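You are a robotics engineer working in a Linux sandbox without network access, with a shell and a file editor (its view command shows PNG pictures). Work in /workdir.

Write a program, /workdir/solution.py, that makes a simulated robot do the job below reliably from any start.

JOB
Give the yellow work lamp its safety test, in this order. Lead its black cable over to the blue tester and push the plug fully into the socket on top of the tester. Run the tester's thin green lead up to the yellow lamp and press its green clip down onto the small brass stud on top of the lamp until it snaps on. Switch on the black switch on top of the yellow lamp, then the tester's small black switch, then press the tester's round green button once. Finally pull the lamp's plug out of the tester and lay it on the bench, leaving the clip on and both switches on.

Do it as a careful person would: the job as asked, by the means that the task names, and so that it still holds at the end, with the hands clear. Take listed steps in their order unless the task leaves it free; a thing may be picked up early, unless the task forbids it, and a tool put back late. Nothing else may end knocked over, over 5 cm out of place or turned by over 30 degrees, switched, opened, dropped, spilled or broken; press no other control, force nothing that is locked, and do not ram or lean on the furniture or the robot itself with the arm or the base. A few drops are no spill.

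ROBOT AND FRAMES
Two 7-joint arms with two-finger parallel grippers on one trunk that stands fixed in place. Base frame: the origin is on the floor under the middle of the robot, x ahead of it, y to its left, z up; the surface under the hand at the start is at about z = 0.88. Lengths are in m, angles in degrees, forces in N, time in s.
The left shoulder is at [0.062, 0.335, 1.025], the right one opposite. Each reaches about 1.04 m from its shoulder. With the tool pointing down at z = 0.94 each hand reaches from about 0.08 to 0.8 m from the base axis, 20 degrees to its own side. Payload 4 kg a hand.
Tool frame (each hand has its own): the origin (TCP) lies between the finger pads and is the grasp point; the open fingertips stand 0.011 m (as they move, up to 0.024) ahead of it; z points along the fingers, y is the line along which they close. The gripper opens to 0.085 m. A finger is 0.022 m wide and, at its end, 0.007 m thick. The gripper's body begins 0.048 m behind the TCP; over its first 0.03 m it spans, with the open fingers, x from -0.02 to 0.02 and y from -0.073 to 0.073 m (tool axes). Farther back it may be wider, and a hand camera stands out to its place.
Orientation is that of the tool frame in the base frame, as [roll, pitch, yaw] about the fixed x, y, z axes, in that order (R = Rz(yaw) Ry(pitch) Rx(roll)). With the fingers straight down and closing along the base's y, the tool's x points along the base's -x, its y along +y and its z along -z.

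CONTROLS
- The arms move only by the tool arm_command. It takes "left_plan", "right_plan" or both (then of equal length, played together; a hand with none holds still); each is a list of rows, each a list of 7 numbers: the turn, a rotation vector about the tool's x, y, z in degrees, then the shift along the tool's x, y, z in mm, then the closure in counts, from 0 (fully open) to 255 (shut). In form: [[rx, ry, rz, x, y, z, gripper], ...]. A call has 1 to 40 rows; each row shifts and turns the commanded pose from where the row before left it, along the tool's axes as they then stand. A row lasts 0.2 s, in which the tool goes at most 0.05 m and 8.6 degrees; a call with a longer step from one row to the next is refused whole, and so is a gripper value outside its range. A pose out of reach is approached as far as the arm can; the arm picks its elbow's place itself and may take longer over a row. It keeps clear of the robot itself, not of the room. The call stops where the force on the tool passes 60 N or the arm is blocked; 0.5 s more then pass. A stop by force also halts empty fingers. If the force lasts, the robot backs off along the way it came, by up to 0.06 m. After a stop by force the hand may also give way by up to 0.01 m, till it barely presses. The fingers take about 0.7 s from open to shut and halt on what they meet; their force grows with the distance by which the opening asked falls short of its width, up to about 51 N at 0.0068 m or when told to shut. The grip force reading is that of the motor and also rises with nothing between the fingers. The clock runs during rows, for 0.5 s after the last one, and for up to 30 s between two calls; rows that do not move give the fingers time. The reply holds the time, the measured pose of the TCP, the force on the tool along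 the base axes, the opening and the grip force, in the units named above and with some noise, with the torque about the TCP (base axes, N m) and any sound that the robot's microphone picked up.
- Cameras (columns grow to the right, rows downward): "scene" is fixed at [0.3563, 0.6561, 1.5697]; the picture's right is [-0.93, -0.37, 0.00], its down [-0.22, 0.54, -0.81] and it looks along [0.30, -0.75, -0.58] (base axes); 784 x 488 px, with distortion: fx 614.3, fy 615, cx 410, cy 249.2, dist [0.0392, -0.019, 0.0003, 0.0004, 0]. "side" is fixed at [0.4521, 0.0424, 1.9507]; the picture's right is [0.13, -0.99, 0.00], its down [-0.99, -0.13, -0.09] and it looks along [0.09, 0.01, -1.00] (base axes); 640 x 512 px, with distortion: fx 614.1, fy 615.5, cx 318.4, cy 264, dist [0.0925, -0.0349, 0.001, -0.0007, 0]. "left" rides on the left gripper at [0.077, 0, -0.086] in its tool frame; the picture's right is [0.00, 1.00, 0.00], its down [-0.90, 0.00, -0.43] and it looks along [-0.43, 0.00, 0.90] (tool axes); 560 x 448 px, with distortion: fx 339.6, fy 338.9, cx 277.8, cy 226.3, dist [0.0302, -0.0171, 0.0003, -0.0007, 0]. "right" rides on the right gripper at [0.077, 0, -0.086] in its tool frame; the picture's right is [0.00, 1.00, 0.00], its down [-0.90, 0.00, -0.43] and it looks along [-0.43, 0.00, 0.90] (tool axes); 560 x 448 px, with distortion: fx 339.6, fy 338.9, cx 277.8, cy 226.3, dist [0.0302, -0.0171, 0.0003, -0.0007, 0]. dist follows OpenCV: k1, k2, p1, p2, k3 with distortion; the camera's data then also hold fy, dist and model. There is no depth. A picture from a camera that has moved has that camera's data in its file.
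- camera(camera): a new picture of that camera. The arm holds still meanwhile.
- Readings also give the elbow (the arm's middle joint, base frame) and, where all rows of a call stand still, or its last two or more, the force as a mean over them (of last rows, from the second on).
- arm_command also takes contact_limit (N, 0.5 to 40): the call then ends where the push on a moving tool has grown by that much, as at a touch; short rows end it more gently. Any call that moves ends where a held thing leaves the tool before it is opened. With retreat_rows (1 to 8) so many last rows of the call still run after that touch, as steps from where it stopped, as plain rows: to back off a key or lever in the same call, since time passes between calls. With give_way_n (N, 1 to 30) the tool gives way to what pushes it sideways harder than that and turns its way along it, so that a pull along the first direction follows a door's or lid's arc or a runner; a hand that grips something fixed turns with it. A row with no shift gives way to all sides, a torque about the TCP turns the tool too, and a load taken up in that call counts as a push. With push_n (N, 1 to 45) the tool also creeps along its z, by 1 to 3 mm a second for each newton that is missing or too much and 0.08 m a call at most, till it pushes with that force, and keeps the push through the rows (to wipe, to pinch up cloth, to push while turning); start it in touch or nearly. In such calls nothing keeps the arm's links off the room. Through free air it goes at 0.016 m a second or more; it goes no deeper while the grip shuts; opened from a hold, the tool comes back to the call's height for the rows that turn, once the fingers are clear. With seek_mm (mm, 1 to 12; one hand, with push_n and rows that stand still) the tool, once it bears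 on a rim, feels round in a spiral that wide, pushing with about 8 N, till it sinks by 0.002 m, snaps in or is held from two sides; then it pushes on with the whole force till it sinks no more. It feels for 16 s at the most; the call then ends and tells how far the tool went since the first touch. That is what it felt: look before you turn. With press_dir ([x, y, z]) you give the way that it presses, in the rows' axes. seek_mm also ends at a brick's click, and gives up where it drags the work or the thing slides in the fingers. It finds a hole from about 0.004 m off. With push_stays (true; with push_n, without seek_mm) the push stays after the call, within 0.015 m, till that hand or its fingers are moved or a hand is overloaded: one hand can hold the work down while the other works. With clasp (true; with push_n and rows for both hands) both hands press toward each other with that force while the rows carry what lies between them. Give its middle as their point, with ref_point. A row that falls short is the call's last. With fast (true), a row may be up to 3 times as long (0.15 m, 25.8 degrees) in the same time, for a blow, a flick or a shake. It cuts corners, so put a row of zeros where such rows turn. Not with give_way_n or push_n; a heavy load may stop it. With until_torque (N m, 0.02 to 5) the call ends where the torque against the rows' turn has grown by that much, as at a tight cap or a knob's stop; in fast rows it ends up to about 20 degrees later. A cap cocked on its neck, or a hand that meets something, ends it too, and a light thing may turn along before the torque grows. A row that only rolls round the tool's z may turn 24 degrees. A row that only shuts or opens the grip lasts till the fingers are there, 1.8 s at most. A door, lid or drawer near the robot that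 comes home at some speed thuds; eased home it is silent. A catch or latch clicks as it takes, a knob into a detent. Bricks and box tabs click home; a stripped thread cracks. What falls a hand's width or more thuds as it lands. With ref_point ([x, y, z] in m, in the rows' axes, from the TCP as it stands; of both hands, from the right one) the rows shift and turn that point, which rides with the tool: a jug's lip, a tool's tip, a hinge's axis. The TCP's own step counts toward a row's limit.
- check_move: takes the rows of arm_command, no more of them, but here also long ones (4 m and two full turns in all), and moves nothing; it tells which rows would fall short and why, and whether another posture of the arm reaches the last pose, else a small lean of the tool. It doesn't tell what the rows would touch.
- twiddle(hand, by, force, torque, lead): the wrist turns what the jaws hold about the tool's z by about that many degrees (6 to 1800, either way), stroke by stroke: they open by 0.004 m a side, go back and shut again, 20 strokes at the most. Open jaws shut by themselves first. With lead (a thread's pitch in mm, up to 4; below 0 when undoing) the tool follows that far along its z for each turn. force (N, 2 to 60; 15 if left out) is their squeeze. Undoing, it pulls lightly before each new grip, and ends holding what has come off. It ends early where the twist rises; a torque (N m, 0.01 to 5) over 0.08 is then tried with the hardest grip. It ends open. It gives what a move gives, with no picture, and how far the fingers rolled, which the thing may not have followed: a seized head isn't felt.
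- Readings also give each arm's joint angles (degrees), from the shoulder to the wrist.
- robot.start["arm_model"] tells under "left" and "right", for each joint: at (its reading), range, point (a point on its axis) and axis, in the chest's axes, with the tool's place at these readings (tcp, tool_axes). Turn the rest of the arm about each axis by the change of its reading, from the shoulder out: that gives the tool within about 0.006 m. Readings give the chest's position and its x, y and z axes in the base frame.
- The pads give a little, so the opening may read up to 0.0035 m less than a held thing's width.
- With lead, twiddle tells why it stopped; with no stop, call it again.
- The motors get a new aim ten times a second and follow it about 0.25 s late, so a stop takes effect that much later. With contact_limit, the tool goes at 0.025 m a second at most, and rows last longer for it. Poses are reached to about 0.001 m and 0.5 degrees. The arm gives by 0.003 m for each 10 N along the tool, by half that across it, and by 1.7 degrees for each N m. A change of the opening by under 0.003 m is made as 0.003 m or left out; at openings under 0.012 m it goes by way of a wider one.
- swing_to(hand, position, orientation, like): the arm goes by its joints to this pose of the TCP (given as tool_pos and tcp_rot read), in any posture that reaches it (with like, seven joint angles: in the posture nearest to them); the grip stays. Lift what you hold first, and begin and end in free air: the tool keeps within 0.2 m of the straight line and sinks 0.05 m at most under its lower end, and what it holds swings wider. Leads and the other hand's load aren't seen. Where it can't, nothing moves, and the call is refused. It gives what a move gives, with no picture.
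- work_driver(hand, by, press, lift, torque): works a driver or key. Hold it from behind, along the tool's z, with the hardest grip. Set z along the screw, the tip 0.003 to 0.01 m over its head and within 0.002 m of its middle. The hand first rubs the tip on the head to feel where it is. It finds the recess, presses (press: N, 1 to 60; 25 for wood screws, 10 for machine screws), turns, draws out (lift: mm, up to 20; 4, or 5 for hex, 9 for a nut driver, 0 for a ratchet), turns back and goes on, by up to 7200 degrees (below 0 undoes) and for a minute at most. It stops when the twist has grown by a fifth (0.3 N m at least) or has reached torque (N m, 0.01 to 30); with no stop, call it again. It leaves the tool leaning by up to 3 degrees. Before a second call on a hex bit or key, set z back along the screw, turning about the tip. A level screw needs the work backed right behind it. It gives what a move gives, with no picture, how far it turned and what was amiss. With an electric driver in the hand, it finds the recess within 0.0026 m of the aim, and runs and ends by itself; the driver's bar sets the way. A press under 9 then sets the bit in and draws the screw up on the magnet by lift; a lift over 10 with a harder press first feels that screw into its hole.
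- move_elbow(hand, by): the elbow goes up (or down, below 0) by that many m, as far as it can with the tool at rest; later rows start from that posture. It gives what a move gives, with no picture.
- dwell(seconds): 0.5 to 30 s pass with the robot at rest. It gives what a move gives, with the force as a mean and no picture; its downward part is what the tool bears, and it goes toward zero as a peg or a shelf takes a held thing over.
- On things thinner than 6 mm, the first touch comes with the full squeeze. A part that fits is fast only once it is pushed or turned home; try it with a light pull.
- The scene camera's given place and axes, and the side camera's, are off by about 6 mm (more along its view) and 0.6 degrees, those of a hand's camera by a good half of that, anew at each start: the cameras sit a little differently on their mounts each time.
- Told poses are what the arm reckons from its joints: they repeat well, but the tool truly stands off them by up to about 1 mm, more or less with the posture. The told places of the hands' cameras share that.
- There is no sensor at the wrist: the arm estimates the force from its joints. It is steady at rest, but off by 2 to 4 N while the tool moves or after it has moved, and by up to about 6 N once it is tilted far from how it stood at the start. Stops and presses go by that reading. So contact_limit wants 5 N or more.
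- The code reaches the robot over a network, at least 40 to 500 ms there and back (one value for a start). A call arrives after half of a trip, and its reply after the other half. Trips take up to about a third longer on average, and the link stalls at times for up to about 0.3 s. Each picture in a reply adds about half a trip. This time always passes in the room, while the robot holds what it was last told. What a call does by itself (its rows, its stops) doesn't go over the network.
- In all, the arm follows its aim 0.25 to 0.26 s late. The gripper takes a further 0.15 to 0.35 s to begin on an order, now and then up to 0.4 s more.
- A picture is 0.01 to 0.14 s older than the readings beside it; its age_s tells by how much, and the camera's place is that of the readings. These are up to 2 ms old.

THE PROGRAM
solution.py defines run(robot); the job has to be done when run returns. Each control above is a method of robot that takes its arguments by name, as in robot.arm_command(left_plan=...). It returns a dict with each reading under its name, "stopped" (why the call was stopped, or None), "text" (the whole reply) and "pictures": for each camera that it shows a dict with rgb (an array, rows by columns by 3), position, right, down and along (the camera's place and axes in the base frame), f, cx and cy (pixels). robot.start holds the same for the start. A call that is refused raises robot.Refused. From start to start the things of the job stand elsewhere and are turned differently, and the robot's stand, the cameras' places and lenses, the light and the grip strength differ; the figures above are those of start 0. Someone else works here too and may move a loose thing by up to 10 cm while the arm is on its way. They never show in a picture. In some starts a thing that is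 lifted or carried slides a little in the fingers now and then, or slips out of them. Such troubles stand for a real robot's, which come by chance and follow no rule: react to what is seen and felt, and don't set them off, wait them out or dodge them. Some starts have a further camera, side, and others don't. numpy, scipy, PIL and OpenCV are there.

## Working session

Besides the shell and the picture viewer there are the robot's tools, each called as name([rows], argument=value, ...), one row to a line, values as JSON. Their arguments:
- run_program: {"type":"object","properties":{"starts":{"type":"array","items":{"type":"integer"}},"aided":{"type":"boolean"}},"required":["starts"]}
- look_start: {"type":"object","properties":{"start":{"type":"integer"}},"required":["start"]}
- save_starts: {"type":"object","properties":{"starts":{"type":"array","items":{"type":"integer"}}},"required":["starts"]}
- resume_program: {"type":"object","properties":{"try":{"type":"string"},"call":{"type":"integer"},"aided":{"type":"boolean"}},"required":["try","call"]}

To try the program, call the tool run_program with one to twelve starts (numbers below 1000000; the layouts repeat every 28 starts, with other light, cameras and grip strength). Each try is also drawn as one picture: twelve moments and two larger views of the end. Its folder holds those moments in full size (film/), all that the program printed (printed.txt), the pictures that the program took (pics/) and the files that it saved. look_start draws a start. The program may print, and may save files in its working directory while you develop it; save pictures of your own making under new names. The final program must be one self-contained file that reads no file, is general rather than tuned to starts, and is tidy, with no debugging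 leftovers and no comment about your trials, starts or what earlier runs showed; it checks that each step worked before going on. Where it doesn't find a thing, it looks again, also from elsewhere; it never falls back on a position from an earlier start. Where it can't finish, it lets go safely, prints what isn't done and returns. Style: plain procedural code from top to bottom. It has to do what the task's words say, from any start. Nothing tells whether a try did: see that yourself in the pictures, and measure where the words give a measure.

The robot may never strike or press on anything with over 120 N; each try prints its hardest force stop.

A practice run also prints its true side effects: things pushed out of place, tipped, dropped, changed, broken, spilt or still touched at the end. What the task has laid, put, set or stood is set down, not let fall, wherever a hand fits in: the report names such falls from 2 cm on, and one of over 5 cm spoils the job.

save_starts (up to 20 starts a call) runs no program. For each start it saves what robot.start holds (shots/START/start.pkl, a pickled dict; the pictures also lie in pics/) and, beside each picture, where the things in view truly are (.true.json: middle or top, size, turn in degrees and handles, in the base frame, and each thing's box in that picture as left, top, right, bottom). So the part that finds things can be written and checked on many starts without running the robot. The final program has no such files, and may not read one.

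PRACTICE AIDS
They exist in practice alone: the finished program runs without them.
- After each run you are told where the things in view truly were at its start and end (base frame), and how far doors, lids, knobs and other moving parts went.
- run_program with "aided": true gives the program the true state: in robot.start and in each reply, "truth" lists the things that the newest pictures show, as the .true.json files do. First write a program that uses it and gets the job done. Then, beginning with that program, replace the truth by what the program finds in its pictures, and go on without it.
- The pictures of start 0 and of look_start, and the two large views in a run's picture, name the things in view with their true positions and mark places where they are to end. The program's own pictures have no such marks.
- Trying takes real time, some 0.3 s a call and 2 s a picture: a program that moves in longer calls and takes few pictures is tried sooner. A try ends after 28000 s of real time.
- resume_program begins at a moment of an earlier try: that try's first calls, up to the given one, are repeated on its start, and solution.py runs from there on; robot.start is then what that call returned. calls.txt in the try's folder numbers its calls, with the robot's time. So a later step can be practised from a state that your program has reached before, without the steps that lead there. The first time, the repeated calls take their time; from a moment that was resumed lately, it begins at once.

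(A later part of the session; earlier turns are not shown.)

```bash
cd /workdir; cat dev/parts/60_find.py dev/parts/70_carry.py
```

```text
# ---------------------------------------------------------------- finding the things

# A shape is its colour, its convex parts, and the height in its own frame under which its outline is not used.
SHAPES = {
    "tester": ("blue", [rounded_box((0.0835, 0.132, 0.03), 0.0095, (0, 0.0685, 0.0304))], 0.045),
    "lamp": ("yellow", [rounded_box((0.06, 0.025, 0.03), 0.008, (0, 0, 0.1397))], 0.155),
    "switch": ("black", [rounded_box((0.0057, 0.0037, 0.01), 0.0016, (0, 0, 0.01))], -1),
    "plug": ("black", [rounded_box(PLUG_HALF, 0.006),
                       rod((0, 1, 0), ((0, -0.019, 0.001), 0.0054), ((0, -0.034, 0.001), 0.0054))], -1),
    "clip": ("green", [rod(UP, ((0, 0, -0.012), 0.0113), ((0, 0, 0.0144), 0.01), ((0, 0, 0.017), 0.008)),
                       rod((0, 1, 0), ((0, -0.01, -0.0103), 0.0037), ((0, -0.02, -0.0103), 0.0037))], -1),
}
ON_BENCH = (0.01, 0.01, 0.0002, 0.1, 0.1, 6)


def survey(shift=0.0):
    """Both hands look over the bench from several poses, and so do the fixed cameras."""
    for hand in HANDS:
        want_fingers(hand, OPEN)
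        if not park(hand):
            return
    views = [take_picture(camera) for camera in known["fixed cameras"]]
    for position, heading, tilt in SURVEY:
        move_both({hand: mirrored(hand, np.array(position) + [shift, 0, 0], heading, tilt) for hand in HANDS})
        views += [take_picture(hand) for hand in HANDS]
    move_both({hand: rest_pose(hand) for hand in HANDS})
    for hand in HANDS:
        if hand not in known["mount error"]:
            calibrate(hand, [view for view in views if view["camera"] == hand])
    known["survey"] = views
    find_lamp(views)
    for place in likely_places(views, "red", [BENCH_Z + 0.165], (0.116, 0.048)):
        known["other lamp"] = shifted(place, -0.165 * UP)


def patch(view, image, middle, radius):
    """An image's values on a level square round a point, with their places and distances from it."""
    steps = np.arange(-radius, radius, 0.0004)
    points = grid(middle[0] + steps, middle[1] + steps, middle[2])
    pixels = project(view, points)
    clear = in_picture(view, pixels).all() and not hidden(view["pose"][:3, 3], middle, view["screens"])
    return sample(image, pixels), points, np.linalg.norm(points - middle, axis=-1) if clear else None


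def find_tester():
    """Places the tester by the outline of its case and then by the two holes of its socket."""
    views = [view for view in known["survey"] if view["camera"] in HANDS]
    for place in likely_places(known["survey"], "blue", [BENCH_Z + 0.06], (0.26, 0.16)):
        for yaw in (-90, 90):
            pose = place @ frame(turn(UP, yaw)) @ frame(position=(0, -0.0685, -0.06))
            pose, share = fit(views, SHAPES["tester"], pose, ON_BENCH)
            middles = []
            for view in views:
                black, points, away = patch(view, tone(view, "black"), placed(pose, SOCKET), 0.018)
                if away is not None:
                    holes = np.clip(black + 0.3, 0, 1) * (away < 0.018)
                    if 100 < holes.sum() < 500:
                        middles.append(np.average(points.reshape(-1, 3), axis=0, weights=holes.ravel()))
            if share > 0.3 and len(middles) >= 2:
                known["tester"] = frame(pose[:3, :3], np.median(middles, axis=0) - SOCKET)
                return True
    return False


def stud_evidence(views, lamp):
    """Above zero where the pictures show a dark spot at the stud's place on the lamp, below where they show none."""
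    evidence = 0.0
    for view in views:
        bright, _, away = patch(view, view["rgb"][..., :2].sum(axis=-1), placed(lamp, STUD), 0.016)
        green = patch(view, tone(view, "green"), placed(lamp, STUD), 0.008)[0]
        if away is not None and green.max() < 0.5:
            contrast = 1 - bright[away < 0.004].mean() / np.median(bright[(away > 0.013) & (away < 0.016)])
            evidence += np.clip(contrast - 0.08, -0.08, 0.15)
    return evidence


def face_lamp(views):
    """Turns the lamp's frame round if the stud is at its other end."""
    turned = known["lamp"] @ frame(turn(UP, 180))
    if not known["clip is on"] and stud_evidence(views, turned) > stud_evidence(views, known["lamp"]) + 0.04:
        known["lamp"] = turned


def find_lamp(views):
    near = [view for view in views if view["camera"] in HANDS]
    for place in likely_places(views, "yellow", [BENCH_Z + 0.165], (0.116, 0.048)):
        pose, share = fit(near, SHAPES["lamp"], shifted(place, -0.165 * UP), ON_BENCH, (25, 16, 12, 8, 5, 3, 2))
        if share > 0.3:
            sides = (pose, pose @ frame(turn(UP, 180)))
            known["lamp"] = min(sides, key=lambda side: turn_between(side, known.get("lamp", pose)))
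            face_lamp(near)
            return True
    return False


def look_at(hand, target, distance, wish, load=None, leave_out=(), unseen=()):
    """A picture of target from a free pose; wish gives a cost for the direction from target to the camera."""
    poses = np.array([viewing_pose(target, distance, heading, tilt)
                      for heading in range(-135, 136, 15) for tilt in range(10, 61, 10)])
    cameras = poses[:, :3, :3] @ CAMERA_PLACE + poses[:, :3, 3]
    cost = 2 * awkwardness(hand, poses, OPEN if load is None else opening(hand), load, leave_out)
    cost += wish(unit(cameras - target)) + distance_between(poses, aim(hand)) + turn_between(poses, aim(hand)) / 150
    rim = target + 0.02 * np.array([level(degrees) for degrees in range(0, 360, 60)])
    screens = obstacles(leave_out + unseen)
    for index in np.flatnonzero(np.isfinite(cost)):
        cost[index] += 4 * hidden(cameras[index], rim, screens).mean()
    for index in np.argsort(cost)[:3]:
        if np.isfinite(cost[index]) and travel(hand, poses[index], load, leave_out):
            return take_picture(hand)
    return None


def from_above(directions):
    return (angle_between(directions, UP) / 25) ** 2


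def nearer_hand(target):
    return min(HANDS, key=lambda hand: np.linalg.norm(target - shoulder(hand)))


def check_lamp(hand, load=None, leave_out=()):
    """Looks at the lamp from above and places it anew, wherever it now stands."""
    for _ in range(3):
        before = known["lamp"]
        view = look_at(hand, placed(before, LAMP_PIVOT), 0.22, from_above, load, leave_out, ("lamp switch", "clip"))
        if view is None:
            return None
        pose, share = fit([view], SHAPES["lamp"], before, ON_BENCH, (25, 12, 8, 5, 3, 2))
        if share > 0.5 and distance_between(pose, before) < 0.02:
            known["lamp"] = pose
            face_lamp([view])
            return view
        find_lamp([view]) or find_lamp([view] + [take_picture(camera) for camera in known["fixed cameras"] + [other_hand(hand)]])
    return None


def resting_poses(name, position):
    """Ways in which the plug or the clip may lie here, each with a handicap for how seldom it does."""
    if name == "plug":
        leans = [(turn((1, 0, 0), tilt), 0.0) for tilt in (0, 20, 40, 70, -25, -70)]
        leans += [(turn((0, 1, 0), roll), 0.03) for roll in (-90, 90)]
    else:
        leans = [(np.eye(3), 0.0)] + [(turn((0, 1, 0), 90) @ turn(UP, roll), 0.03) for roll in range(0, 360, 60)]
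    return [(frame(turn(UP, yaw) @ lean, position), handicap) for lean, handicap in leans for yaw in range(0, 360, 20)]


def contrast(views, shape, pose):
    """A rough measure of how well a shape covers its colour and no more."""
    colour, parts, _ = shape
    total = 0.0
    for view in views:
        points, normals = outline(view, parts, pose, 4.0)
        if len(points):
            pixels = project(view, placed(pose, points))[:, None] + np.array([-4, 4])[:, None] * normals[:, None]
            inside, outside = np.clip(sample(tone(view, colour), pixels), 0, 1).mean(axis=0)
            total += inside - 0.5 * outside
    return total


def pose_in(views, name, position):
    """The pose of the plug or the clip near a position, and the share of its outline that fits."""
    shape = SHAPES[name]
    ball = (shape[0], [rounded_box(np.full(3, 0.0205 if name == "plug" else 0.013), 0.0205 if name == "plug" else 0.013)], -1)
    middle = fit(views, ball, frame(position=position), (0.01, 0.01, 0.01, 0, 0, 0), (24, 16, 12))[0][:3, 3]
    guesses = sorted(resting_poses(name, middle), key=lambda guess: guess[1] - contrast(views, shape, guess[0]))
    fits = [fit(views, shape, pose, (0.005, 0.005, 0.005, 12, 8, 12)) + (handicap,) for pose, handicap in guesses[:10]]
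    pose, share, _ = max(fits, key=lambda entry: entry[1] - entry[2])
    if name == "plug":
        lowest = [placed(side, np.vstack([PIN_TIPS, *shape[1]]))[:, 2].min() for side in (pose, pose @ frame(turn((0, 1, 0), 180)))]
        if lowest[0] < BENCH_Z - 0.005 or abs(lowest[1] - BENCH_Z) < abs(lowest[0] - BENCH_Z) - 0.006:
            pose = pose @ frame(turn((0, 1, 0), 180))
    return pose, share


def cable_near(views, middle):
    """Points round a place that are black in all of these views, and not for a known thing: a cable."""
    steps = np.arange(-0.06, 0.061, 0.003)
    heights = np.arange(max(BENCH_Z + 0.003, middle[2] - 0.03), middle[2] + 0.07, 0.003)
    points = np.array([grid(middle[0] + steps, middle[1] + steps, height) for height in heights])
    dark = boxes_of("plate", "foot", "yoke", "switch", "plug")
    black = len(views) > 1
    for view in views:
        pixels = project(view, points.reshape(len(heights), -1, 3))
        black = black & (sample(cv2.dilate(tone(view, "black"), np.ones((3, 3))), pixels) > 0.5)
    points = points.reshape(len(heights), -1, 3)[black]
    for view in views:
        origin = view["pose"][:3, 3]
        points = points[~hidden(origin, origin + 3 * (points - origin), view["screens"] + dark)]
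    return points


def places_for(name, views, count):
    """Where these views suggest the plug or the clip: on the bench, on the tester, in the socket or on the lamp."""
    size, heights = (0.036, (0.018, 0.031, 0.08, 0.109)) if name == "plug" else (0.022, (0.016, 0.076, 0.19))
    solids = boxes_of("head", "foot", "yoke", "plate", "tester", "socket", "button", "outlet", "gun", "wall")
    places = likely_places(views, SHAPES[name][0], BENCH_Z + np.array(heights), (size, size), count, solids)
    return [place[:3, 3] for place in places if np.linalg.norm(place[:3, 3] - placed(known["tester"], BUTTON)) > 0.03]


def look_closely(name, place, least_share):
    """Places the plug or the clip from two close views of a place; tells whether it is there."""
    hand = nearer_hand(place)
    want_fingers(hand, OPEN)
    if distance_between(aim(other_hand(hand)), frame(position=place)) < 0.35:
        park(other_hand(hand))
    first = look_at(hand, place, 0.2, from_above)
    if first is None:
        return False
    sight = first["pose"][:3, 3] - place
    second = look_at(hand, place, 0.2, lambda ways: (np.maximum(42 - angle_between(ways, sight), 0) / 12) ** 2)
    views = [view for view in (first, second) if view]
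    for near in places_for(name, views, 2):
        pose, share = pose_in(views, name, near)
        if share > least_share and room_at(pose[:3, 3], obstacles()) > 0.005:
            known[name] = pose
            known["cable"] = cable_near(views, pose[:3, 3])
            return True
    return False


def find_loose(name):
    """Finds the plug or the clip: where it was last, else by the views of the whole bench, else by new ones."""
    least_share = 0.62 if name == "plug" else 0.5
    if name in known and look_closely(name, known.pop(name)[:3, 3], least_share):
        return True
    for shift in (None, 0.0, 0.05):
        if shift is not None:
            survey(shift)
            least_share -= 0.07
        if any(look_closely(name, place, least_share) for place in places_for(name, known["survey"], 4)[:3]):
            return True
    return False


def switch_is_on(view, pivot):
    off, on = (fit([view], SHAPES["switch"], pivot @ frame(turn((1, 0, 0), lean)), (0.001,) * 3 + (2,) * 3, (4, 2))[1]
               for lean in (30, -30))
    return on > max(off, 0.2)


# ---------------------------------------------------------------- picking up and carrying

# The opening for coming in, and balls that cover the thing, in its own frame.
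JAWS = {"plug": 0.062, "clip": 0.042}
BULK = {"plug": np.array([[0, 0, -0.004, 0.028]]), "clip": np.array([[0, 0, -0.004, 0.013], [0, 0, 0.006, 0.013]])}


def grip_pose(middle, around, lean, depth, width):
    """A tool pose from above a thing, closing along its y turned by around; the fingertips pass middle by depth."""
    rotation = turn(UP, around) @ turn((0, 1, 0), -lean) @ np.diag([1.0, -1.0, -1.0])
    return backed(frame(rotation, middle), tip_reach(width) - depth)


def grips_for(name):
    """Tool poses in the thing's own frame that hold it well, and a cost for each."""
    grips = []
    for lean in range(-70, 71, 10):
        depth = (0.0112 - 0.011 * abs(math.sin(math.radians(lean)))) / math.cos(math.radians(lean))
        cost = ((lean - 15) / 50) ** 2
        if name == "clip":
            grips += [(grip_pose((0, 0, 0.006), around, lean, depth, 0.023), cost) for around in range(0, 360, 20)]
        else:
            grips += [(grip_pose((0, 0, 0), around, lean, depth, 0.036), cost) for around in (90, 270)]
            if abs(lean) >= 40:
                grips += [(grip_pose((0, 0, 0), around, lean, -0.0075, 0.04), cost + 4) for around in (0, 180)]
    return np.array([grip for grip, _ in grips]), np.array([cost for _, cost in grips])


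def load_of(name, hold):
    return np.c_[placed(hold, BULK[name][:, :3]), BULK[name][:, 3]]


def cost_of_working(hand, name, poses, width):
    """A cost for gripping or letting go at these tool poses; off the bench, that goes with a hard push or pull."""
    at_work, drawn_back = (awkwardness(hand, tools, width, None, (name, "other arm"))
                           for tools in (shifted(poses, 0.002 * UP), backed(poses, 0.055)))
    return 0.7 * at_work + 0.5 * drawn_back + effort(hand, poses) * (poses[:, 2, 3] > BENCH_Z + 0.1)


def cost_of_placing(hand, name, poses):
    return cost_of_working(hand, name, poses, JAWS[name] - 0.01)


def cable_in_jaws(poses, width):
    """A cost for the cable that the fingers would meet or catch on their way to these tool poses."""
    jaws = [box(pose, (-0.014, -width / 2 - 0.009, -0.1), (0.014, width / 2 + 0.009, 0.026)) for pose in poses]
    return np.sqrt([np.sum(box_distance(space, known["cable"]) < 0) for space in jaws])


def plan_carry(name, goals):
    """Hands and grips with which a thing can be taken to one of the goals (each a pose and a cost), the best first."""
    grips, grip_costs = grips_for(name)
    picks, plans = known[name] @ grips, []
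    grip_costs += cable_in_jaws(picks, JAWS[name])
    for hand in HANDS:
        costs = grip_costs + cost_of_working(hand, name, picks, JAWS[name])
        for tried_hand, tried in known["tried"]:
            alike = (distance_between(picks, tried) < 0.02) & (turn_between(picks, tried) < 25)
            costs += alike * (2 if tried_hand == hand else 0.5)
        usable = np.argsort(costs)[:min(40, np.isfinite(costs).sum())]
        if len(usable):
            places = np.array([goal @ grips[usable] for goal, _ in goals])
            onward = cost_of_placing(hand, name, places.reshape(-1, 4, 4)).reshape(len(goals), -1)
            onward += np.array([cost for _, cost in goals])[:, None] + (turn_between(places, picks[usable]) / 120) ** 2
            plans += [(total, hand, grip) for total, grip in zip(costs[usable] + onward.min(axis=0), grips[usable]) if np.isfinite(total)]
    return [plan[1:] for plan in sorted(plans, key=lambda plan: plan[0])]


def best_goal(hand, name, goals):
    """The goal that suits the way in which the hand holds the thing, or None."""
    places = np.array([goal @ inverse(known["hold"]) for goal, _ in goals])
    costs = cost_of_placing(hand, name, places) + [cost for _, cost in goals] + (turn_between(places, aim(hand)) / 120) ** 2
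    return goals[np.argmin(costs)][0] if np.isfinite(costs.min()) else None


def holds(hand):
    return known["closure"][hand] == 255 and opening(hand) > 0.012


def let_go(hand, width):
    """Opens the fingers and draws them back."""
    set_fingers(hand, width)
    forget_strain(hand)
    move(hand, backed(aim(hand), 0.02), shifted(backed(aim(hand), 0.045), 0.015 * UP), pace=0.015)


def take_hold(name, goals):
    """Grips the plug or the clip where it was last seen, fit for one of the goals; gives the hand, or None."""
    for hand, grip in plan_carry(name, goals)[:4]:
        want_fingers(hand, JAWS[name])
        if distance_between(aim(other_hand(hand)), known[name]) < 0.35:
            park(other_hand(hand))
        if not travel(hand, backed(known[name] @ grip, 0.055)):
            continue
        leeway = (0.002, 0.002, 0.001, 1, 1, 2)
        pose, share = fit([take_picture(hand)], SHAPES[name], known[name], leeway, (14, 8, 5, 3, 2))
        goal = pose @ grip
        known["tried"].append((hand, goal))
        if share < 0.35:
            return None
        if move(hand, backed(goal, 0.035), goal, pace=0.005, contact_limit=12) and not off_aim(hand):
            set_fingers(hand, 0)
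            if abs(opening(hand) - (0.038 if name == "plug" else 0.0225)) < 0.0045:
                known["hold"] = inverse(grip)
                del known[name]
                return hand
        let_go(hand, JAWS[name])
        return None
    return None


def lift(hand):
    """Lifts what was just gripped back the way the fingers came; tells whether it came along."""
    out = shifted(backed(aim(hand), 0.03), 0.004 * UP)
    return move(hand, out, shifted(out, 0.02 * UP), pace=0.012) and holds(hand)


def check_hold(hand, name, views):
    """Measures how the thing sits in the fingers, from views of this very moment."""
    pose, share = fit(views, SHAPES[name], measured(hand) @ known["hold"], (0.004, 0.004, 0.004, 5, 5, 5), (24, 16, 10, 6, 3, 2))
    if share > 0.3:
        known["hold"] = inverse(measured(hand)) @ pose
    return share > 0.3


def held_pose(hand):
    return measured(hand) @ known["hold"]


def carry(hand, name, goal):
    """Takes the held thing to a pose, keeping it low; tells whether it is there and still held."""
    def height(route):
        return 3 * max(0, route[:, 2, 3].max() - max(route[-1, 2, 3], aim(hand)[2, 3]))

    return travel(hand, goal @ inverse(known["hold"]), load_of(name, known["hold"]), pace=0.025, extra_cost=height) and holds(hand)


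def bench_goals(name):
    """Upright poses on free parts of the bench behind and beside the tester, each with a cost."""
    goals = []
    for x, y in itertools.product((-0.1, 0.0, 0.15, 0.2), (0.11, 0.17, 0.23, 0.29)):
        spot = placed(known["tester"], (x, y, 0.031 if name == "plug" else 0.017))
        room = room_at(spot, obstacles(("bench", name)))
        if room > 0.045:
            cost = 8 * math.hypot(x - 0.16, y - 0.15) + 20 * max(0, 0.08 - room)
            goals += [(frame(turn(UP, yaw), spot), cost + (wrapped(yaw - 135) / 120) ** 2) for yaw in range(0, 360, 45)]
    return goals


def lay_down(hand, name):
    """Sets the held thing down on a free part of the bench, or failing that right below, and lets go of it."""
    goals = bench_goals(name)
    for _ in range(3):
        goal = best_goal(hand, name, goals) if goals and holds(hand) else None
        if goal is None or carry(hand, name, shifted(goal, 0.02 * UP)):
            break
        goals = [entry for entry in goals if distance_between(entry[0], goal) > 0.01]
    if holds(hand):
        move(hand, shifted(aim(hand), (BENCH_Z + 0.005 - held_pose(hand)[2, 3]) * UP), pace=0.003, contact_limit=6)
    if holds(hand):
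        known[name] = held_pose(hand)
    let_go(hand, JAWS[name])


def put_away(hand, name):
    """After a try that failed: lays down what is still held, and looks over the bench anew."""
    lay_down(hand, name)
    survey()
```

```bash
cd /workdir; cat dev/parts/80_steps.py dev/parts/99_run.py; cat dev/trace.py; cat dev/lg.sh dev/build.sh
```

```text
# ---------------------------------------------------------------- the steps of the test

def socket_goals():
    """The plug's two poses in the socket; its cable had better leave toward the wall."""
    return [(known["tester"] @ frame(turn(UP, yaw), PLUG_HOME), cost) for yaw, cost in ((90, 0), (-90, 4))]


def lead_round_lamp(hand, goal):
    """Where the lamp is in the way, takes the plug past it on the side that does not wind the cable round it."""
    lamp = known["lamp"][:3, 3]
    here, there = bearing(held_pose(hand)[:3, 3] - lamp), bearing(goal[:3, 3] - lamp)
    wound, sweep = wrapped(here - bearing(known["lamp"][:3, 1])), wrapped(there - here)
    if abs(wound + sweep) > 230:
        sweep -= math.copysign(360, sweep)
    if abs(sweep) < 110:
        return True
    halfway = [frame(pose[:3, :3], lamp + reach * level(here + sweep / 2) + rise * UP)
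               for pose in between(held_pose(hand), goal, (0, 0.25, 0.5, 0.75, 1))
               for reach in (0.09, 0.11, 0.14) for rise in (0.09, 0.13, 0.17, 0.21, 0.24)]
    tools = np.array(halfway) @ inverse(known["hold"])
    costs = awkwardness(hand, tools, opening(hand), load_of("plug", known["hold"]))
    costs += [5 * pose[2, 3] - 10 * math.dist(pose[:2, 3], lamp[:2]) for pose in halfway]
    return not np.isfinite(costs.min()) or carry(hand, "plug", halfway[np.argmin(costs)])


def above_home(pose):
    return pose[2, 3] - placed(known["tester"], PLUG_HOME)[2]


def seated(pose):
    return min((goal for goal, _ in socket_goals()), key=lambda goal: turn_between(goal, pose))


def push_plug_home(hand):
    """Pushes the held plug down into the socket, feeling for the holes if its pins stand on the face."""
    listen()
    move(hand, shifted(aim(hand), -(above_home(held_pose(hand)) + 0.002) * UP), pace=0.002, contact_limit=8)
    if above_home(held_pose(hand)) > 0.016:
        press(hand, 15, seek_mm=6)
    if above_home(held_pose(hand)) > 0.016:
        return False
    if press_till_snap(hand, (25, 45)):
        known["plug"] = seated(held_pose(hand))
    else:
        known["plug"] = held_pose(hand)
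    let_go(hand, JAWS["plug"] - 0.008)
    return True


def insert_plug(hand):
    """Takes the held plug to the socket, lines it up with the help of the other hand's camera and pushes it in."""
    goal = best_goal(hand, "plug", socket_goals()) if lift(hand) else None
    if goal is None or not lead_round_lamp(hand, goal):
        return False
    for _ in range(2):
        if not carry(hand, "plug", shifted(goal, 0.042 * UP)):
            return False
        closing = measured(hand)[:3, 1]
        side = look_at(other_hand(hand), held_pose(hand)[:3, 3], 0.24, lambda ways: 4 * (1 - np.abs(ways @ closing)))
        check_hold(hand, "plug", [view for view in (take_picture(hand), side) if view])
        settle_at(hand, shifted(goal, 0.024 * UP) @ inverse(known["hold"]))
        if not holds(hand):
            return False
        if push_plug_home(hand):
            return True
        move(hand, shifted(aim(hand), 0.03 * UP), pace=0.01)
    return False


def plug_in_socket():
    return "plug" in known and distance_between(known["plug"], socket_goals()[0][0]) < 0.017


def look_at_plug():
    """Places the plug anew with both hands' cameras, from where they are, or else looks for it."""
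    views = [take_picture(hand) for hand in HANDS]
    pose, share = fit(views, SHAPES["plug"], known["plug"], (0.003, 0.003, 0.006, 4, 4, 4), (16, 10, 6, 3, 2))
    if share < 0.3:
        return find_loose("plug")
    if not heard("snap") or distance_between(pose, known["plug"]) > 0.005:
        known["plug"] = pose
    return True


def hover_over(top, leave_out):
    """Brings shut fingertips over a point; gives the hand and the pose in which they touch it."""
    poses = np.array([backed(tool_pose(top, heading, tilt), tip_reach(0))
                      for heading in range(-90, 91, 15) for tilt in (0, 10, 20)])
    choices = []
    for hand in HANDS:
        costs = awkwardness(hand, poses, 0.0, None, leave_out + ("other arm",)) + angle_between(poses[:, :3, 2], -UP) / 20
        costs += distance_between(poses, aim(hand)) + turn_between(poses, aim(hand)) / 200
        costs += (angle_between(poses[:, :3, 0], (1, 0, 0)) / 90) ** 2
        choices += [(cost, hand, pose) for cost, pose in zip(costs, poses) if np.isfinite(cost)]
    for _, hand, pose in sorted(choices, key=lambda choice: choice[0])[:4]:
        park(other_hand(hand))
        want_fingers(hand, 0)
        if travel(hand, shifted(pose, 0.05 * UP)):
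            return hand, pose
    return None, None


def press_on_plug():
    """Presses a plug that stands in the socket down with the fingertips."""
    hand, touch = hover_over(placed(known["plug"], PLUG_HALF * UP), ("plug", "socket"))
    if hand:
        move(hand, shifted(touch, 0.01 * UP), pace=0.015)
        move(hand, shifted(touch, -0.02 * UP), pace=0.003, contact_limit=10)
        if press_till_snap(hand, (25, 45)):
            known["plug"] = seated(known["plug"])
        move(hand, shifted(aim(hand), 0.07 * UP), pace=0.02)


def plug_in():
    for _ in range(7):
        if plug_in_socket():
            press_on_plug()
        elif not find_loose("plug"):
            return False
        elif not plug_in_socket():
            hand = take_hold("plug", socket_goals())
            if hand and not insert_plug(hand):
                put_away(hand, "plug")
        if plug_in_socket() and not look_at_plug():
            return False
        if plug_in_socket() and (heard("snap") or above_home(known["plug"]) < 0.0008):
            return True
    return False


def stud_goals():
    """The clip's poses on the stud; its lead had better leave toward the tester and clear of the switch."""
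    home = placed(known["lamp"], CLIP_HOME)
    to_tester, to_switch = bearing(placed(known["tester"], LEAD_START) - home), bearing(-known["lamp"][:3, 0])
    return [(frame(turn(UP, lead + 90), home), (wrapped(lead - to_tester) / 100) ** 2 + 2 * (abs(wrapped(lead - to_switch)) < 50))
            for lead in range(0, 360, 20)]


def snap_clip(hand):
    """Takes the held clip to the stud and presses till it snaps."""
    for _ in range(2):
        view = holds(hand) and check_lamp(hand, load_of("clip", known["hold"]))
        goal = best_goal(hand, "clip", stud_goals()) if view and holds(hand) else None
        if goal is None or not carry(hand, "clip", shifted(goal, 0.02 * UP)):
            return False
        check_hold(hand, "clip", [take_picture(hand)])
        settle_at(hand, shifted(goal, 0.008 * UP) @ inverse(known["hold"]))
        listen()
        move(hand, shifted(aim(hand), -0.02 * UP), pace=0.002, contact_limit=6)
        touches = holds(hand) and abs(held_pose(hand)[2, 3] - goal[2, 3]) < 0.011
        if touches and not press_till_snap(hand, (18, 30)):
            press(hand, 20, seek_mm=4)
            press_till_snap(hand, (45,))
        if heard("snap"):
            known["clip"] = goal
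            let_go(hand, JAWS["clip"] - 0.004)
            return True
        move(hand, shifted(aim(hand), 0.03 * UP), pace=0.01)
    return False


def clip_is_on(view):
    pose, share = fit([view], SHAPES["clip"], known["clip"], (0.002, 0.002, 0.002, 2, 2, 20), (12, 8, 5, 3, 2))
    return share > 0.3 and distance_between(pose, known["clip"]) < 0.005


def clip_on():
    for _ in range(5):
        if not find_loose("clip"):
            return False
        if heard("snap") and np.linalg.norm(known["clip"][:3, 3] - placed(known["lamp"], CLIP_HOME)) < 0.006:
            known["clip is on"] = True
            return True
        hand = take_hold("clip", stud_goals())
        if hand is None:
            continue
        if not (lift(hand) and snap_clip(hand)):
            put_away(hand, "clip")
        elif clip_is_on(take_picture(hand)):
            known["clip is on"] = True
            return True
    return False


def pivot_of(name):
    """The frame at a switch's pivot: the lever turns about x, and toward y for on."""
    if name == "lamp":
        return known["lamp"] @ frame(position=LAMP_PIVOT)
    return known["tester"] @ frame(turn(UP, -90), TESTER_PIVOT)


def switch_strokes():
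    """Ways to grip a lever and turn it over, as tool poses in its pivot's frame, and a cost for each."""
    corners = [(x, y, tip_reach(0.02)) for x in (-0.011, 0.011) for y in (-0.019, 0.019)]
    leans = np.array([frame(turn((1, 0, 0), lean)) for lean in (30, 15, 0, -15)])
    strokes, costs = [], []
    for around, lean in itertools.product(range(0, 360, 15), range(-70, 71, 10)):
        for height in np.arange(0.012, 0.0211, 0.001):
            stroke = leans @ grip_pose((0, 0, height), around, lean, 0.007, 0.01)
            if min(placed(pose, corners)[:, 2].min() for pose in stroke) > 0.001:
                strokes.append([backed(stroke[0], 0.04), *stroke, backed(stroke[-1], 0.04)])
                costs.append(100 * height + abs(math.sin(math.radians(2 * around))) / 2)
                break
    return np.array(strokes), np.array(costs)


def turn_lever(hand, name, stroke):
    """Grips the lever and turns it about its pivot, which neither pushes nor tips what it sits on."""
    want_fingers(hand, 0.022)
    if not travel(hand, pivot_of(name) @ stroke[0]):
        return False
    if name == "lamp":
        pose, share = fit([take_picture(hand)], SHAPES["lamp"], known["lamp"], (0.002, 0.002, 0.0002, 0.1, 0.1, 1))
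        if share < 0.3:
            return False
        known["lamp"] = pose
    poses = pivot_of(name) @ stroke
    if not np.isfinite(trace(hand, [poses[1:]], 0.022, None, (f"{name} switch", "lamp head", "tester"))[0]):
        return False
    listen()
    if move(hand, poses[1], pace=0.005, contact_limit=8):
        set_fingers(hand, 0)
        if 0.005 < opening(hand) < 0.02:
            move(hand, *poses[2:5], pace=0.015)
        set_fingers(hand, 0.022)
    forget_strain(hand)
    move(hand, backed(aim(hand), 0.04), pace=0.015)
    return switch_is_on(take_picture(hand), pivot_of(name)) or heard("click")


def switch_on(name):
    strokes, stroke_costs = switch_strokes()
    tried = {hand: np.zeros(len(strokes)) for hand in HANDS}
    for attempt in range(5):
        if attempt and name == "lamp":
            view = check_lamp(nearer_hand(known["lamp"][:3, 3]))
            known["clip"] = frame(known["clip"][:3, :3], placed(known["lamp"], CLIP_HOME))
            if view and switch_is_on(view, pivot_of(name)):
                return True
        poses = pivot_of(name) @ strokes
        costs = {}
        for hand in HANDS:
            cost = awkwardness(hand, poses.reshape(-1, 4, 4), 0.022, None, (f"{name} switch", "lamp head" if name == "lamp" else "tester", "other arm"))
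            costs[hand] = cost.reshape(len(poses), -1).mean(axis=1) + stroke_costs + tried[hand]
            costs[hand] += distance_between(poses[:, 0], aim(hand)) + turn_between(poses[:, 0], aim(hand)) / 200
        hand = min(HANDS, key=lambda hand: costs[hand].min())
        best = np.argmin(costs[hand])
        if not np.isfinite(costs[hand][best]):
            return False
        park(other_hand(hand))
        if turn_lever(hand, name, strokes[best]):
            return True
        tried[hand] += 2 * (turn_between(strokes[:, 1], strokes[best, 1]) < 25)
    return False


def display(hand):
    """What the tester's display shows, as a unit vector of grey values."""
    view, steps = take_picture(hand), np.linspace(-1, 1, 60)
    points = placed(known["tester"], DISPLAY + grid(0.016 * steps, 0.045 * steps, 0.0))
    grey = sample(cv2.GaussianBlur(view["rgb"][..., 1], (0, 0), 1.5), project(view, points)).ravel()
    return unit(grey - grey.mean())


def run_test():
    """Presses the button once and waits till the display changes again, at the test's end."""
    hand, touch = hover_over(placed(known["tester"], BUTTON), ("button", "tester"))
    if hand is None:
        return False
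    ready = display(hand)
    for limit in (12, 25, 40):
        listen()
        move(hand, shifted(touch, 0.01 * UP), pace=0.015)
        move(hand, shifted(touch, -0.02 * UP), pace=0.003, contact_limit=limit)
        move(hand, shifted(touch, 0.05 * UP), pace=0.02)
        running = display(hand)
        if heard("click") or running @ ready < 0.8:
            for _ in range(6):
                call("dwell", seconds=2)
                if display(hand) @ running < 0.8:
                    break
            return True
    return False


def pull_plug(hand):
    """Pulls the gripped plug straight up; tells whether it came out and is still held."""
    move(hand, shifted(aim(hand), 0.055 * UP), pace=0.005)
    forget_strain(hand)
    return holds(hand) and above_home(held_pose(hand)) > 0.03


def plug_on_bench():
    return known["plug"][2, 3] < BENCH_Z + 0.037


def unplug():
    known["cable"] = np.zeros((0, 3))
    for _ in range(6):
        in_socket = plug_in_socket()
        hand = take_hold("plug", bench_goals("plug"))
        if hand and (pull_plug(hand) if in_socket else lift(hand)):
            check_hold(hand, "plug", [take_picture(hand)])
            lay_down(hand, "plug")
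        elif hand:
            known["plug"] = held_pose(hand)
            let_go(hand, JAWS["plug"])
        if not find_loose("plug"):
            return False
        if plug_on_bench():
            return True
    return False


def get_ready():
    for hand in HANDS:
        if measured(hand)[2, 3] < 1.2:
            move(hand, shifted(measured(hand), 0.07 * UP))
        swing_to_rest(hand)
    for shift in (0.0, 0.05, -0.05):
        survey(shift)
        if "lamp" in known and find_tester():
            return True
    return False


def run(robot):
    start = robot.start
    known.clear()
    known.update({"robot": robot, "reading": start, "model": start["arm_model"], "chest": np.array(start["chest position"]),
                  "fixed cameras": [camera for camera in start["pictures"] if camera not in HANDS],
                  "random": np.random.default_rng(0), "closure": dict.fromkeys(HANDS, 0), "mount error": {}, "gain": {}, "sounds": [], "tried": [], "clip is on": False})
    known["aim"] = {hand: measured(hand) for hand in HANDS}
    steps = [("find the tester and the lamp", get_ready),
             ("plug the lamp into the tester", plug_in),
             ("snap the clip onto the stud", clip_on),
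             ("switch the lamp on", lambda: switch_on("lamp")),
             ("switch the tester on", lambda: switch_on("tester")),
             ("press the test button", run_test),
             ("unplug the lamp and lay the plug on the bench", unplug)]
    while steps and steps[0][1]():
        print("Done:", steps.pop(0)[0])
    for hand in HANDS:
        park(hand)
    for words, _ in steps:
        print("Not done:", words)


# ---- development tracing
import pickle, time as _time, builtins, traceback
_LINES = []
def _log(*a): _LINES.append(" ".join(map(str, a)))
def print(*a): _log(*a); builtins.print(*a)
LOG = {"views": [], "depth": 0}
def _short(x):
    if isinstance(x, np.ndarray) and x.shape == (4, 4):
        return f"[{np.round(x[:3, 3] * 1000, 1).tolist()} {np.round(Rotation.from_matrix(x[:3, :3]).as_euler('xyz', degrees=True), 1).tolist()}]"
    if isinstance(x, np.ndarray): return str(np.round(x, 3).tolist()) if x.size < 7 else f"arr{x.shape}"
    if isinstance(x, dict): return f"v{x.get('id')}" if 'rgb' in x else 'dict'
    if isinstance(x, (list, tuple)): return "(" + ",".join(_short(y) for y in x[:3]) + (f"..{len(x)})" if len(x) > 3 else ")")
    if isinstance(x, float): return f"{x:.3f}"
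    return 'fn' if callable(x) else str(x)
def _say(*a): _log(f"{known['reading']['time_s']:6.1f}", "  " * LOG["depth"], *a)
def _wrap(name, enter=True):
    f = globals()[name]
    def g(*a, **k):
        if enter: _say(name, *[_short(x) for x in a]); LOG["depth"] += 1
        t = _time.process_time()
        try: r = f(*a, **k)
        finally:
            if enter: LOG["depth"] -= 1
        if not (name == 'fit' and LOG.get('quiet')):
            _say(name, *([] if enter else [_short(x) for x in a if not (isinstance(x, tuple) and len(x) in (3, 6))][:3]), "->", _short(r), *([f"cpu {_time.process_time() - t:.1f}"] if _time.process_time() - t > 0.5 else []))
        return r
    globals()[name] = g
_pose_in = pose_in
def pose_in(*a):
    LOG['quiet'] = True
    try: return _pose_in(*a)
    finally: LOG['quiet'] = False
for _n in "survey find_tester find_lamp find_loose check_lamp take_hold lay_down insert_plug push_plug_home snap_clip turn_lever lead_round_lamp switch_on run_test press_on_plug put_away unplug".split(): _wrap(_n)
for _n in "fit pose_in likely_places plan_carry best_goal switch_is_on clip_is_on stud_evidence cable_near travel".split(): _wrap(_n, False)
_move = move
def move(hand, *poses, **k):
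    q = joints(hand)[None]; a = arm_chain(hand, q)[0][0]
    if len(poses) == 3 and 'contact_limit' not in k:
        for p in poses:
            for g in between(a, p, np.arange(1, 16) / 15): q = step_joints(hand, q, g[None], 3)
            a = p
    r = _move(hand, *poses, **k)
    if len(poses) == 3 and 'contact_limit' not in k:
        e = np.linalg.norm(arm_chain(hand, q)[1][0, 3] - arm_chain(hand, joints(hand)[None])[1][0, 3])
        if e > 0.03: _say('ELBOW OFF', round(e, 3), 'predicted', np.round(q[0]).astype(int).tolist())
    return r
_display = display
def display(hand):
    d = _display(hand); _say('display', round(float(d @ LOG.get('d', d)), 2)); LOG['d'] = d; return d
class _Spy:
    def __init__(self, robot): self.r = robot; self.Refused = robot.Refused; self.start = robot.start; self.n = 0
    def __getattr__(self, name):
        def call(**k):
            self.n += 1
            r = getattr(self.r, name)(**k)
            if name == 'camera':
                LOG['truth'] = r.get('truth', []); return r
            hs = [h for h in HANDS if h + '_plan' in k or k.get('hand') == h] or ['left']; h = hs[0]
            extra = [l[:60] for l in r['text'].split('\n') if l and not l.startswith(('left_', 'right_', 'left joints', 'right joints', 'chest', 'time_s', 'stops so'))]
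            _log(f"{r['time_s']:6.1f}", "  " * LOG["depth"], f"#{self.n}", name[:5], ''.join(x[0].upper() for x in hs), len(k.get(h + '_plan', [])), {a: b for a, b in k.items() if a in ('push_n', 'seek_mm', 'contact_limit')} or '',
                  np.round(np.array(r[h + '_tool_pos']) * 1000, 1).tolist(), r[h + '_tcp_rot'], 'q', np.round(r[h + '_joint angles']).astype(int).tolist(), 'F', r[h + '_wrist_force'], 'w', r[h + '_width'], extra or '')
            return r
        return call
_take_picture = take_picture
def take_picture(camera):
    v = _take_picture(camera); v['id'] = known['robot'].n; v['truth'] = LOG.get('truth'); LOG['views'].append(v)
    ts = [f"{t['name'].split()[-1]} {t['centre']} y{t.get('yaw')} t{t.get('tilt')}" for t in v['truth'] or [] if t['name'] in ('yellow task lamp plug', 'green earth clip', 'yellow task lamp')]
    _say(f"#{v['id']} pic", camera, *(ts if LOG['depth'] != 1 or 'tester' in known else []))
    return v
_run = run
def run(robot):
    try: _run(_Spy(robot))
    finally:
        open('trace.txt', 'w').write("\n".join(_LINES) + "\n")
        keep = lambda v: {k: x for k, x in v.items() if k not in ('black', 'yellow', 'green', 'blue', 'red', 'rgb')}
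        pickle.dump({'views': [keep(v) for v in LOG['views']], 'known': {k: x for k, x in known.items() if k not in ('robot', 'survey', 'reading')}}, open('views.pkl', 'wb'))
#!/bin/bash
# lg.sh rundir from to : compact log between two times
d=$1; f=$d/trace.txt; [ -f $f ] || f=$d/printed.txt
awk -v a=${2:-0} -v b=${3:-9999} '($1+0>=a && $1+0<=b) || /^(Done|Not|Trace)/' $f | grep -v "travel .*-> True\|likely_places\|stud_contrast" | sed -e 's/  */ /g; s/, /,/g; s/lamp \[[^]]*\] y[-0-9.]* t0 //; s/stopped in row/STOP/; s/: the force on the tool.*//; s/(([^)]*),([^)]*)\(,([^)]*)\)*\(\.\.[0-9]*\)*)/G/; s/\.0\([],]\)/\1/g' | cut -c1-${W:-190}
#!/bin/bash
cd /workdir
cat dev/parts/*.py "$@" > solution.py
python3 -m py_compile solution.py && wc -l solution.py
```

```bash
cd /workdir; dev/build.sh dev/trace.py
```

```text
1665 solution.py
```

run_program(starts=[1,15,23,3,8,13,18,19,20,21,26,27], aided=true)

```text
start 1: the program ran to its end; ended at 415 s after 202 calls; force stops 0; side effects: none; picture: runs/013_start1/film.png
truly, at the start (base frame, m): yellow task lamp plug middle [0.926, 0.038, 0.902], turned -175.0 degrees; test outlet on top of the appliance tester middle [0.65, -0.195, 0.958], turned 90.0 degrees; yellow task lamp middle [0.545, 0.397, 0.967], turned 105.0 degrees; yellow task lamp switch middle [0.55, 0.398, 1.06], turned to -0.0 degrees (shut 0.0, open 60.0); appliance tester power switch middle [0.615, -0.035, 0.95], turned to -0.0 degrees (shut 0.0, open 60.0); appliance tester test button middle [0.62, -0.09, 0.944], slid to -0.0 (shut 0.0, open 0.004); voltage pen switch middle [0.467, -0.333, 0.908], turned to -0.0 degrees (shut 0.0, open 60.0); voltage pen middle [0.457, -0.385, 0.891], turned 170.0 degrees; earth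 test lead middle [0.509, -0.034, 0.883]; electrician bench second drawer middle [0.576, -0.312, 0.762], slid to 0.0 (shut 0.0, open 0.34); white flex offcut middle [0.432, 0.025, 0.883]
truly, at the end (base frame, m): yellow task lamp plug middle [0.65, -0.195, 0.98], turned 90.0 degrees; test outlet on top of the appliance tester middle [0.65, -0.195, 0.958], turned 90.0 degrees; yellow task lamp middle [0.546, 0.396, 0.967], turned 106.0 degrees; yellow task lamp switch middle [0.542, 0.394, 1.06], turned to 60.0 degrees (shut 0.0, open 60.0); appliance tester power switch middle [0.625, -0.035, 0.95], turned to 60.0 degrees (shut 0.0, open 60.0); appliance tester test button middle [0.62, -0.09, 0.944], slid to -0.0 (shut 0.0, open 0.004); green earth clip middle [0.536, 0.434, 1.071], turned -50.0 degrees; heat gun dial middle [0.555, -0.6, 1.095], turned to 0.0 degrees (shut 0.0, open 120.0); red task lamp switch middle [0.695, 0.43, 1.06], turned to -0.0 degrees (shut 0.0, open 60.0); voltage pen switch middle [0.467, -0.333, 0.908], turned to -0.0 degrees (shut 0.0, open 60.0); voltage pen middle [0.457, -0.385, 0.891], turned 170.0 degrees; earth test lead middle [0.461, 0.204, 0.912]; red task lamp middle [0.7, 0.43, 0.967], turned -90.0 degrees; ceiling rose middle [0.81, 0.31, 1.467], turned -89.0 degrees; cross screwdriver middle [0.803, -0.25, 1.465], turned -92.0 degrees
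truly, parts that move: yellow task lamp switch turns from 0 (shut) to 60 (open) degrees: -0 at the start, -0 to 60 on the way, 60 at the end; appliance tester power switch turns from 0 (shut) to 60 (open) degrees: -0 at the start, -0 to 60 on the way, 60 at the end; appliance tester test button slides from 0 (shut) to 4 (open) mm: -0 at the start, -0 to 2.7 on the way, -0 at the end; voltage pen switch turns from 0 (shut) to 60 (open) degrees: -0 at the start, -0 to -0 on the way, -0 at the end; electrician bench second drawer slides from 0 (shut) to 340 (open) mm: 0 at the start, 0 to 0 on the way, 0 at the end; red task lamp switch turns from 0 (shut) to 60 (open) degrees: -0 at the start, -0 to -0 on the way, -0 at the end; electrician bench first drawer slides from 0 (shut) to 340 (open) mm: 0 at the start, 0 to 0 on the way, 0 at the end; heat gun dial turns from 0 (shut) to 120 (open) degrees: 0 at the start, 0 to 0 on the way, 0 at the end
Done: find the tester and the lamp
Done: plug the lamp into the tester
Done: snap the clip onto the stud
Done: switch the lamp on
Done: switch the tester on
Done: press the test button
Not done: unplug the lamp and lay the plug on the bench

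start 15: the program ran to its end; ended at 93 s after 49 calls; force stops 0; side effects: none; picture: runs/013_start15/film.png
truly, at the start (base frame, m): yellow task lamp plug middle [0.796, 0.187, 0.902], turned -40.0 degrees; test outlet on top of the appliance tester middle [0.6, -0.245, 0.958], turned 90.0 degrees; yellow task lamp middle [0.718, 0.075, 0.967], turned 167.0 degrees; yellow task lamp switch middle [0.719, 0.08, 1.06], turned to -0.0 degrees (shut 0.0, open 60.0); appliance tester power switch middle [0.565, -0.085, 0.95], turned to -0.0 degrees (shut 0.0, open 60.0); appliance tester test button middle [0.57, -0.14, 0.944], slid to -0.0 (shut 0.0, open 0.004); voltage pen switch middle [0.417, -0.383, 0.908], turned to -0.0 degrees (shut 0.0, open 60.0); voltage pen middle [0.407, -0.435, 0.891], turned 170.0 degrees; heat gun dial middle [0.505, -0.65, 1.095], turned to 0.0 degrees (shut 0.0, open 120.0); earth test lead middle [0.459, -0.084, 0.883]; white flex offcut middle [0.382, -0.025, 0.883]; electrician bench second drawer middle [0.526, -0.362, 0.762], slid to 0.0 (shut 0.0, open 0.34); green earth clip middle [0.52, 0.07, 0.897], turned -90.0 degrees; red task lamp switch middle [0.645, 0.38, 1.06], turned to -0.0 degrees (shut 0.0, open 60.0)
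truly, at the end (base frame, m): yellow task lamp plug middle [0.796, 0.187, 0.902], turned -40.0 degrees; test outlet on top of the appliance tester middle [0.6, -0.245, 0.958], turned 90.0 degrees; yellow task lamp middle [0.718, 0.075, 0.967], turned 167.0 degrees; yellow task lamp switch middle [0.719, 0.08, 1.06], turned to -0.0 degrees (shut 0.0, open 60.0); appliance tester power switch middle [0.565, -0.085, 0.95], turned to -0.0 degrees (shut 0.0, open 60.0); appliance tester test button middle [0.57, -0.14, 0.944], slid to -0.0 (shut 0.0, open 0.004); red task lamp switch middle [0.645, 0.38, 1.06], turned to -0.0 degrees (shut 0.0, open 60.0); heat gun dial middle [0.505, -0.65, 1.095], turned to 0.0 degrees (shut 0.0, open 120.0); voltage pen switch middle [0.417, -0.383, 0.908], turned to -0.0 degrees (shut 0.0, open 60.0); red task lamp middle [0.65, 0.38, 0.967], turned -90.0 degrees; voltage pen middle [0.407, -0.435, 0.891], turned 170.0 degrees; ceiling rose middle [0.76, 0.36, 1.467], turned -89.0 degrees; cross screwdriver middle [0.753, -0.3, 1.465], turned -92.0 degrees; ceiling rose middle [0.76, 0.26, 1.467], turned -89.0 degrees; ceiling rose middle [0.76, 0.16, 1.467], turned -88.0 degrees
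truly, parts that move: yellow task lamp switch turns from 0 (shut) to 60 (open) degrees: -0 at the start, -0 to -0 on the way, -0 at the end; appliance tester power switch turns from 0 (shut) to 60 (open) degrees: -0 at the start, -0 to -0 on the way, -0 at the end; appliance tester test button slides from 0 (shut) to 4 (open) mm: -0 at the start, -0 to -0 on the way, -0 at the end; voltage pen switch turns from 0 (shut) to 60 (open) degrees: -0 at the start, -0 to -0 on the way, -0 at the end; heat gun dial turns from 0 (shut) to 120 (open) degrees: 0 at the start, 0 to 0 on the way, 0 at the end; electrician bench second drawer slides from 0 (shut) to 340 (open) mm: 0 at the start, 0 to 0 on the way, 0 at the end; red task lamp switch turns from 0 (shut) to 60 (open) degrees: -0 at the start, -0 to -0 on the way, -0 at the end; electrician bench first drawer slides from 0 (shut) to 340 (open) mm: 0 at the start, 0 to 0 on the way, 0 at the end
Done: find the tester and the lamp
Not done: plug the lamp into the tester
Not done: snap the clip onto the stud
Not done: switch the lamp on
Not done: switch the tester on
Not done: press the test button
Not done: unplug the lamp and lay the plug on the bench

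start 23: the program ran to its end; ended at 343 s after 144 calls; force stops 0; side effects: none; picture: runs/013_start23/film.png
truly, at the start (base frame, m): yellow task lamp plug middle [0.782, -0.098, 0.902], turned -144.0 degrees; test outlet on top of the appliance tester middle [0.6, -0.195, 0.958], turned 90.0 degrees; yellow task lamp middle [0.477, 0.39, 0.967], turned 109.0 degrees; yellow task lamp switch middle [0.482, 0.392, 1.06], turned to -0.0 degrees (shut 0.0, open 60.0); appliance tester power switch middle [0.565, -0.035, 0.95], turned to -0.0 degrees (shut 0.0, open 60.0); appliance tester test button middle [0.57, -0.09, 0.944], slid to -0.0 (shut 0.0, open 0.004); voltage pen switch middle [0.417, -0.333, 0.908], turned to -0.0 degrees (shut 0.0, open 60.0); voltage pen middle [0.407, -0.385, 0.891], turned 170.0 degrees; heat gun dial middle [0.505, -0.6, 1.095], turned to 0.0 degrees (shut 0.0, open 120.0); earth test lead middle [0.459, -0.034, 0.883]; electrician bench second drawer middle [0.526, -0.312, 0.762], slid to 0.0 (shut 0.0, open 0.34); white flex offcut middle [0.382, 0.025, 0.883]; heat gun lead middle [0.762, -0.528, 1.041]
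truly, at the end (base frame, m): yellow task lamp plug middle [0.802, -0.028, 0.902], turned -104.0 degrees; test outlet on top of the appliance tester middle [0.6, -0.195, 0.958], turned 90.0 degrees; yellow task lamp middle [0.476, 0.389, 0.967], turned 108.0 degrees; yellow task lamp switch middle [0.472, 0.388, 1.06], turned to 60.0 degrees (shut 0.0, open 60.0); appliance tester power switch middle [0.575, -0.035, 0.95], turned to 60.0 degrees (shut 0.0, open 60.0); appliance tester test button middle [0.57, -0.09, 0.944], slid to -0.0 (shut 0.0, open 0.004); green earth clip middle [0.464, 0.427, 1.071], turned -52.0 degrees; heat gun dial middle [0.505, -0.6, 1.095], turned to 0.0 degrees (shut 0.0, open 120.0); red task lamp switch middle [0.645, 0.43, 1.06], turned to -0.0 degrees (shut 0.0, open 60.0); voltage pen switch middle [0.417, -0.333, 0.908], turned to -0.0 degrees (shut 0.0, open 60.0); voltage pen middle [0.407, -0.385, 0.891], turned 170.0 degrees; red task lamp middle [0.65, 0.43, 0.967], turned -90.0 degrees; ceiling rose middle [0.76, 0.41, 1.467], turned -89.0 degrees; ceiling rose middle [0.76, 0.31, 1.467], turned -89.0 degrees; earth test lead middle [0.449, 0.169, 0.915]; ceiling rose middle [0.76, 0.21, 1.467], turned -88.0 degrees
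truly, parts that move: yellow task lamp switch turns from 0 (shut) to 60 (open) degrees: -0 at the start, -0 to 60 on the way, 60 at the end; appliance tester power switch turns from 0 (shut) to 60 (open) degrees: -0 at the start, -0 to 60 on the way, 60 at the end; appliance tester test button slides from 0 (shut) to 4 (open) mm: -0 at the start, -0 to 2.6 on the way, -0 at the end; voltage pen switch turns from 0 (shut) to 60 (open) degrees: -0 at the start, -0 to -0 on the way, -0 at the end; heat gun dial turns from 0 (shut) to 120 (open) degrees: 0 at the start, 0 to 0 on the way, 0 at the end; electrician bench second drawer slides from 0 (shut) to 340 (open) mm: 0 at the start, 0 to 0 on the way, 0 at the end; red task lamp switch turns from 0 (shut) to 60 (open) degrees: -0 at the start, -0 to -0 on the way, -0 at the end; electrician bench first drawer slides from 0 (shut) to 340 (open) mm: 0 at the start, 0 to 0 on the way, 0 at the end
Done: find the tester and the lamp
Done: plug the lamp into the tester
Done: snap the clip onto the stud
Done: switch the lamp on
Done: switch the tester on
Done: press the test button
Done: unplug the lamp and lay the plug on the bench

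start 3: the program ran to its end; ended at 280 s after 153 calls; force stops 1, the hardest at 63 N; side effects: task lamp tipped; picture: runs/013_start3/film.png
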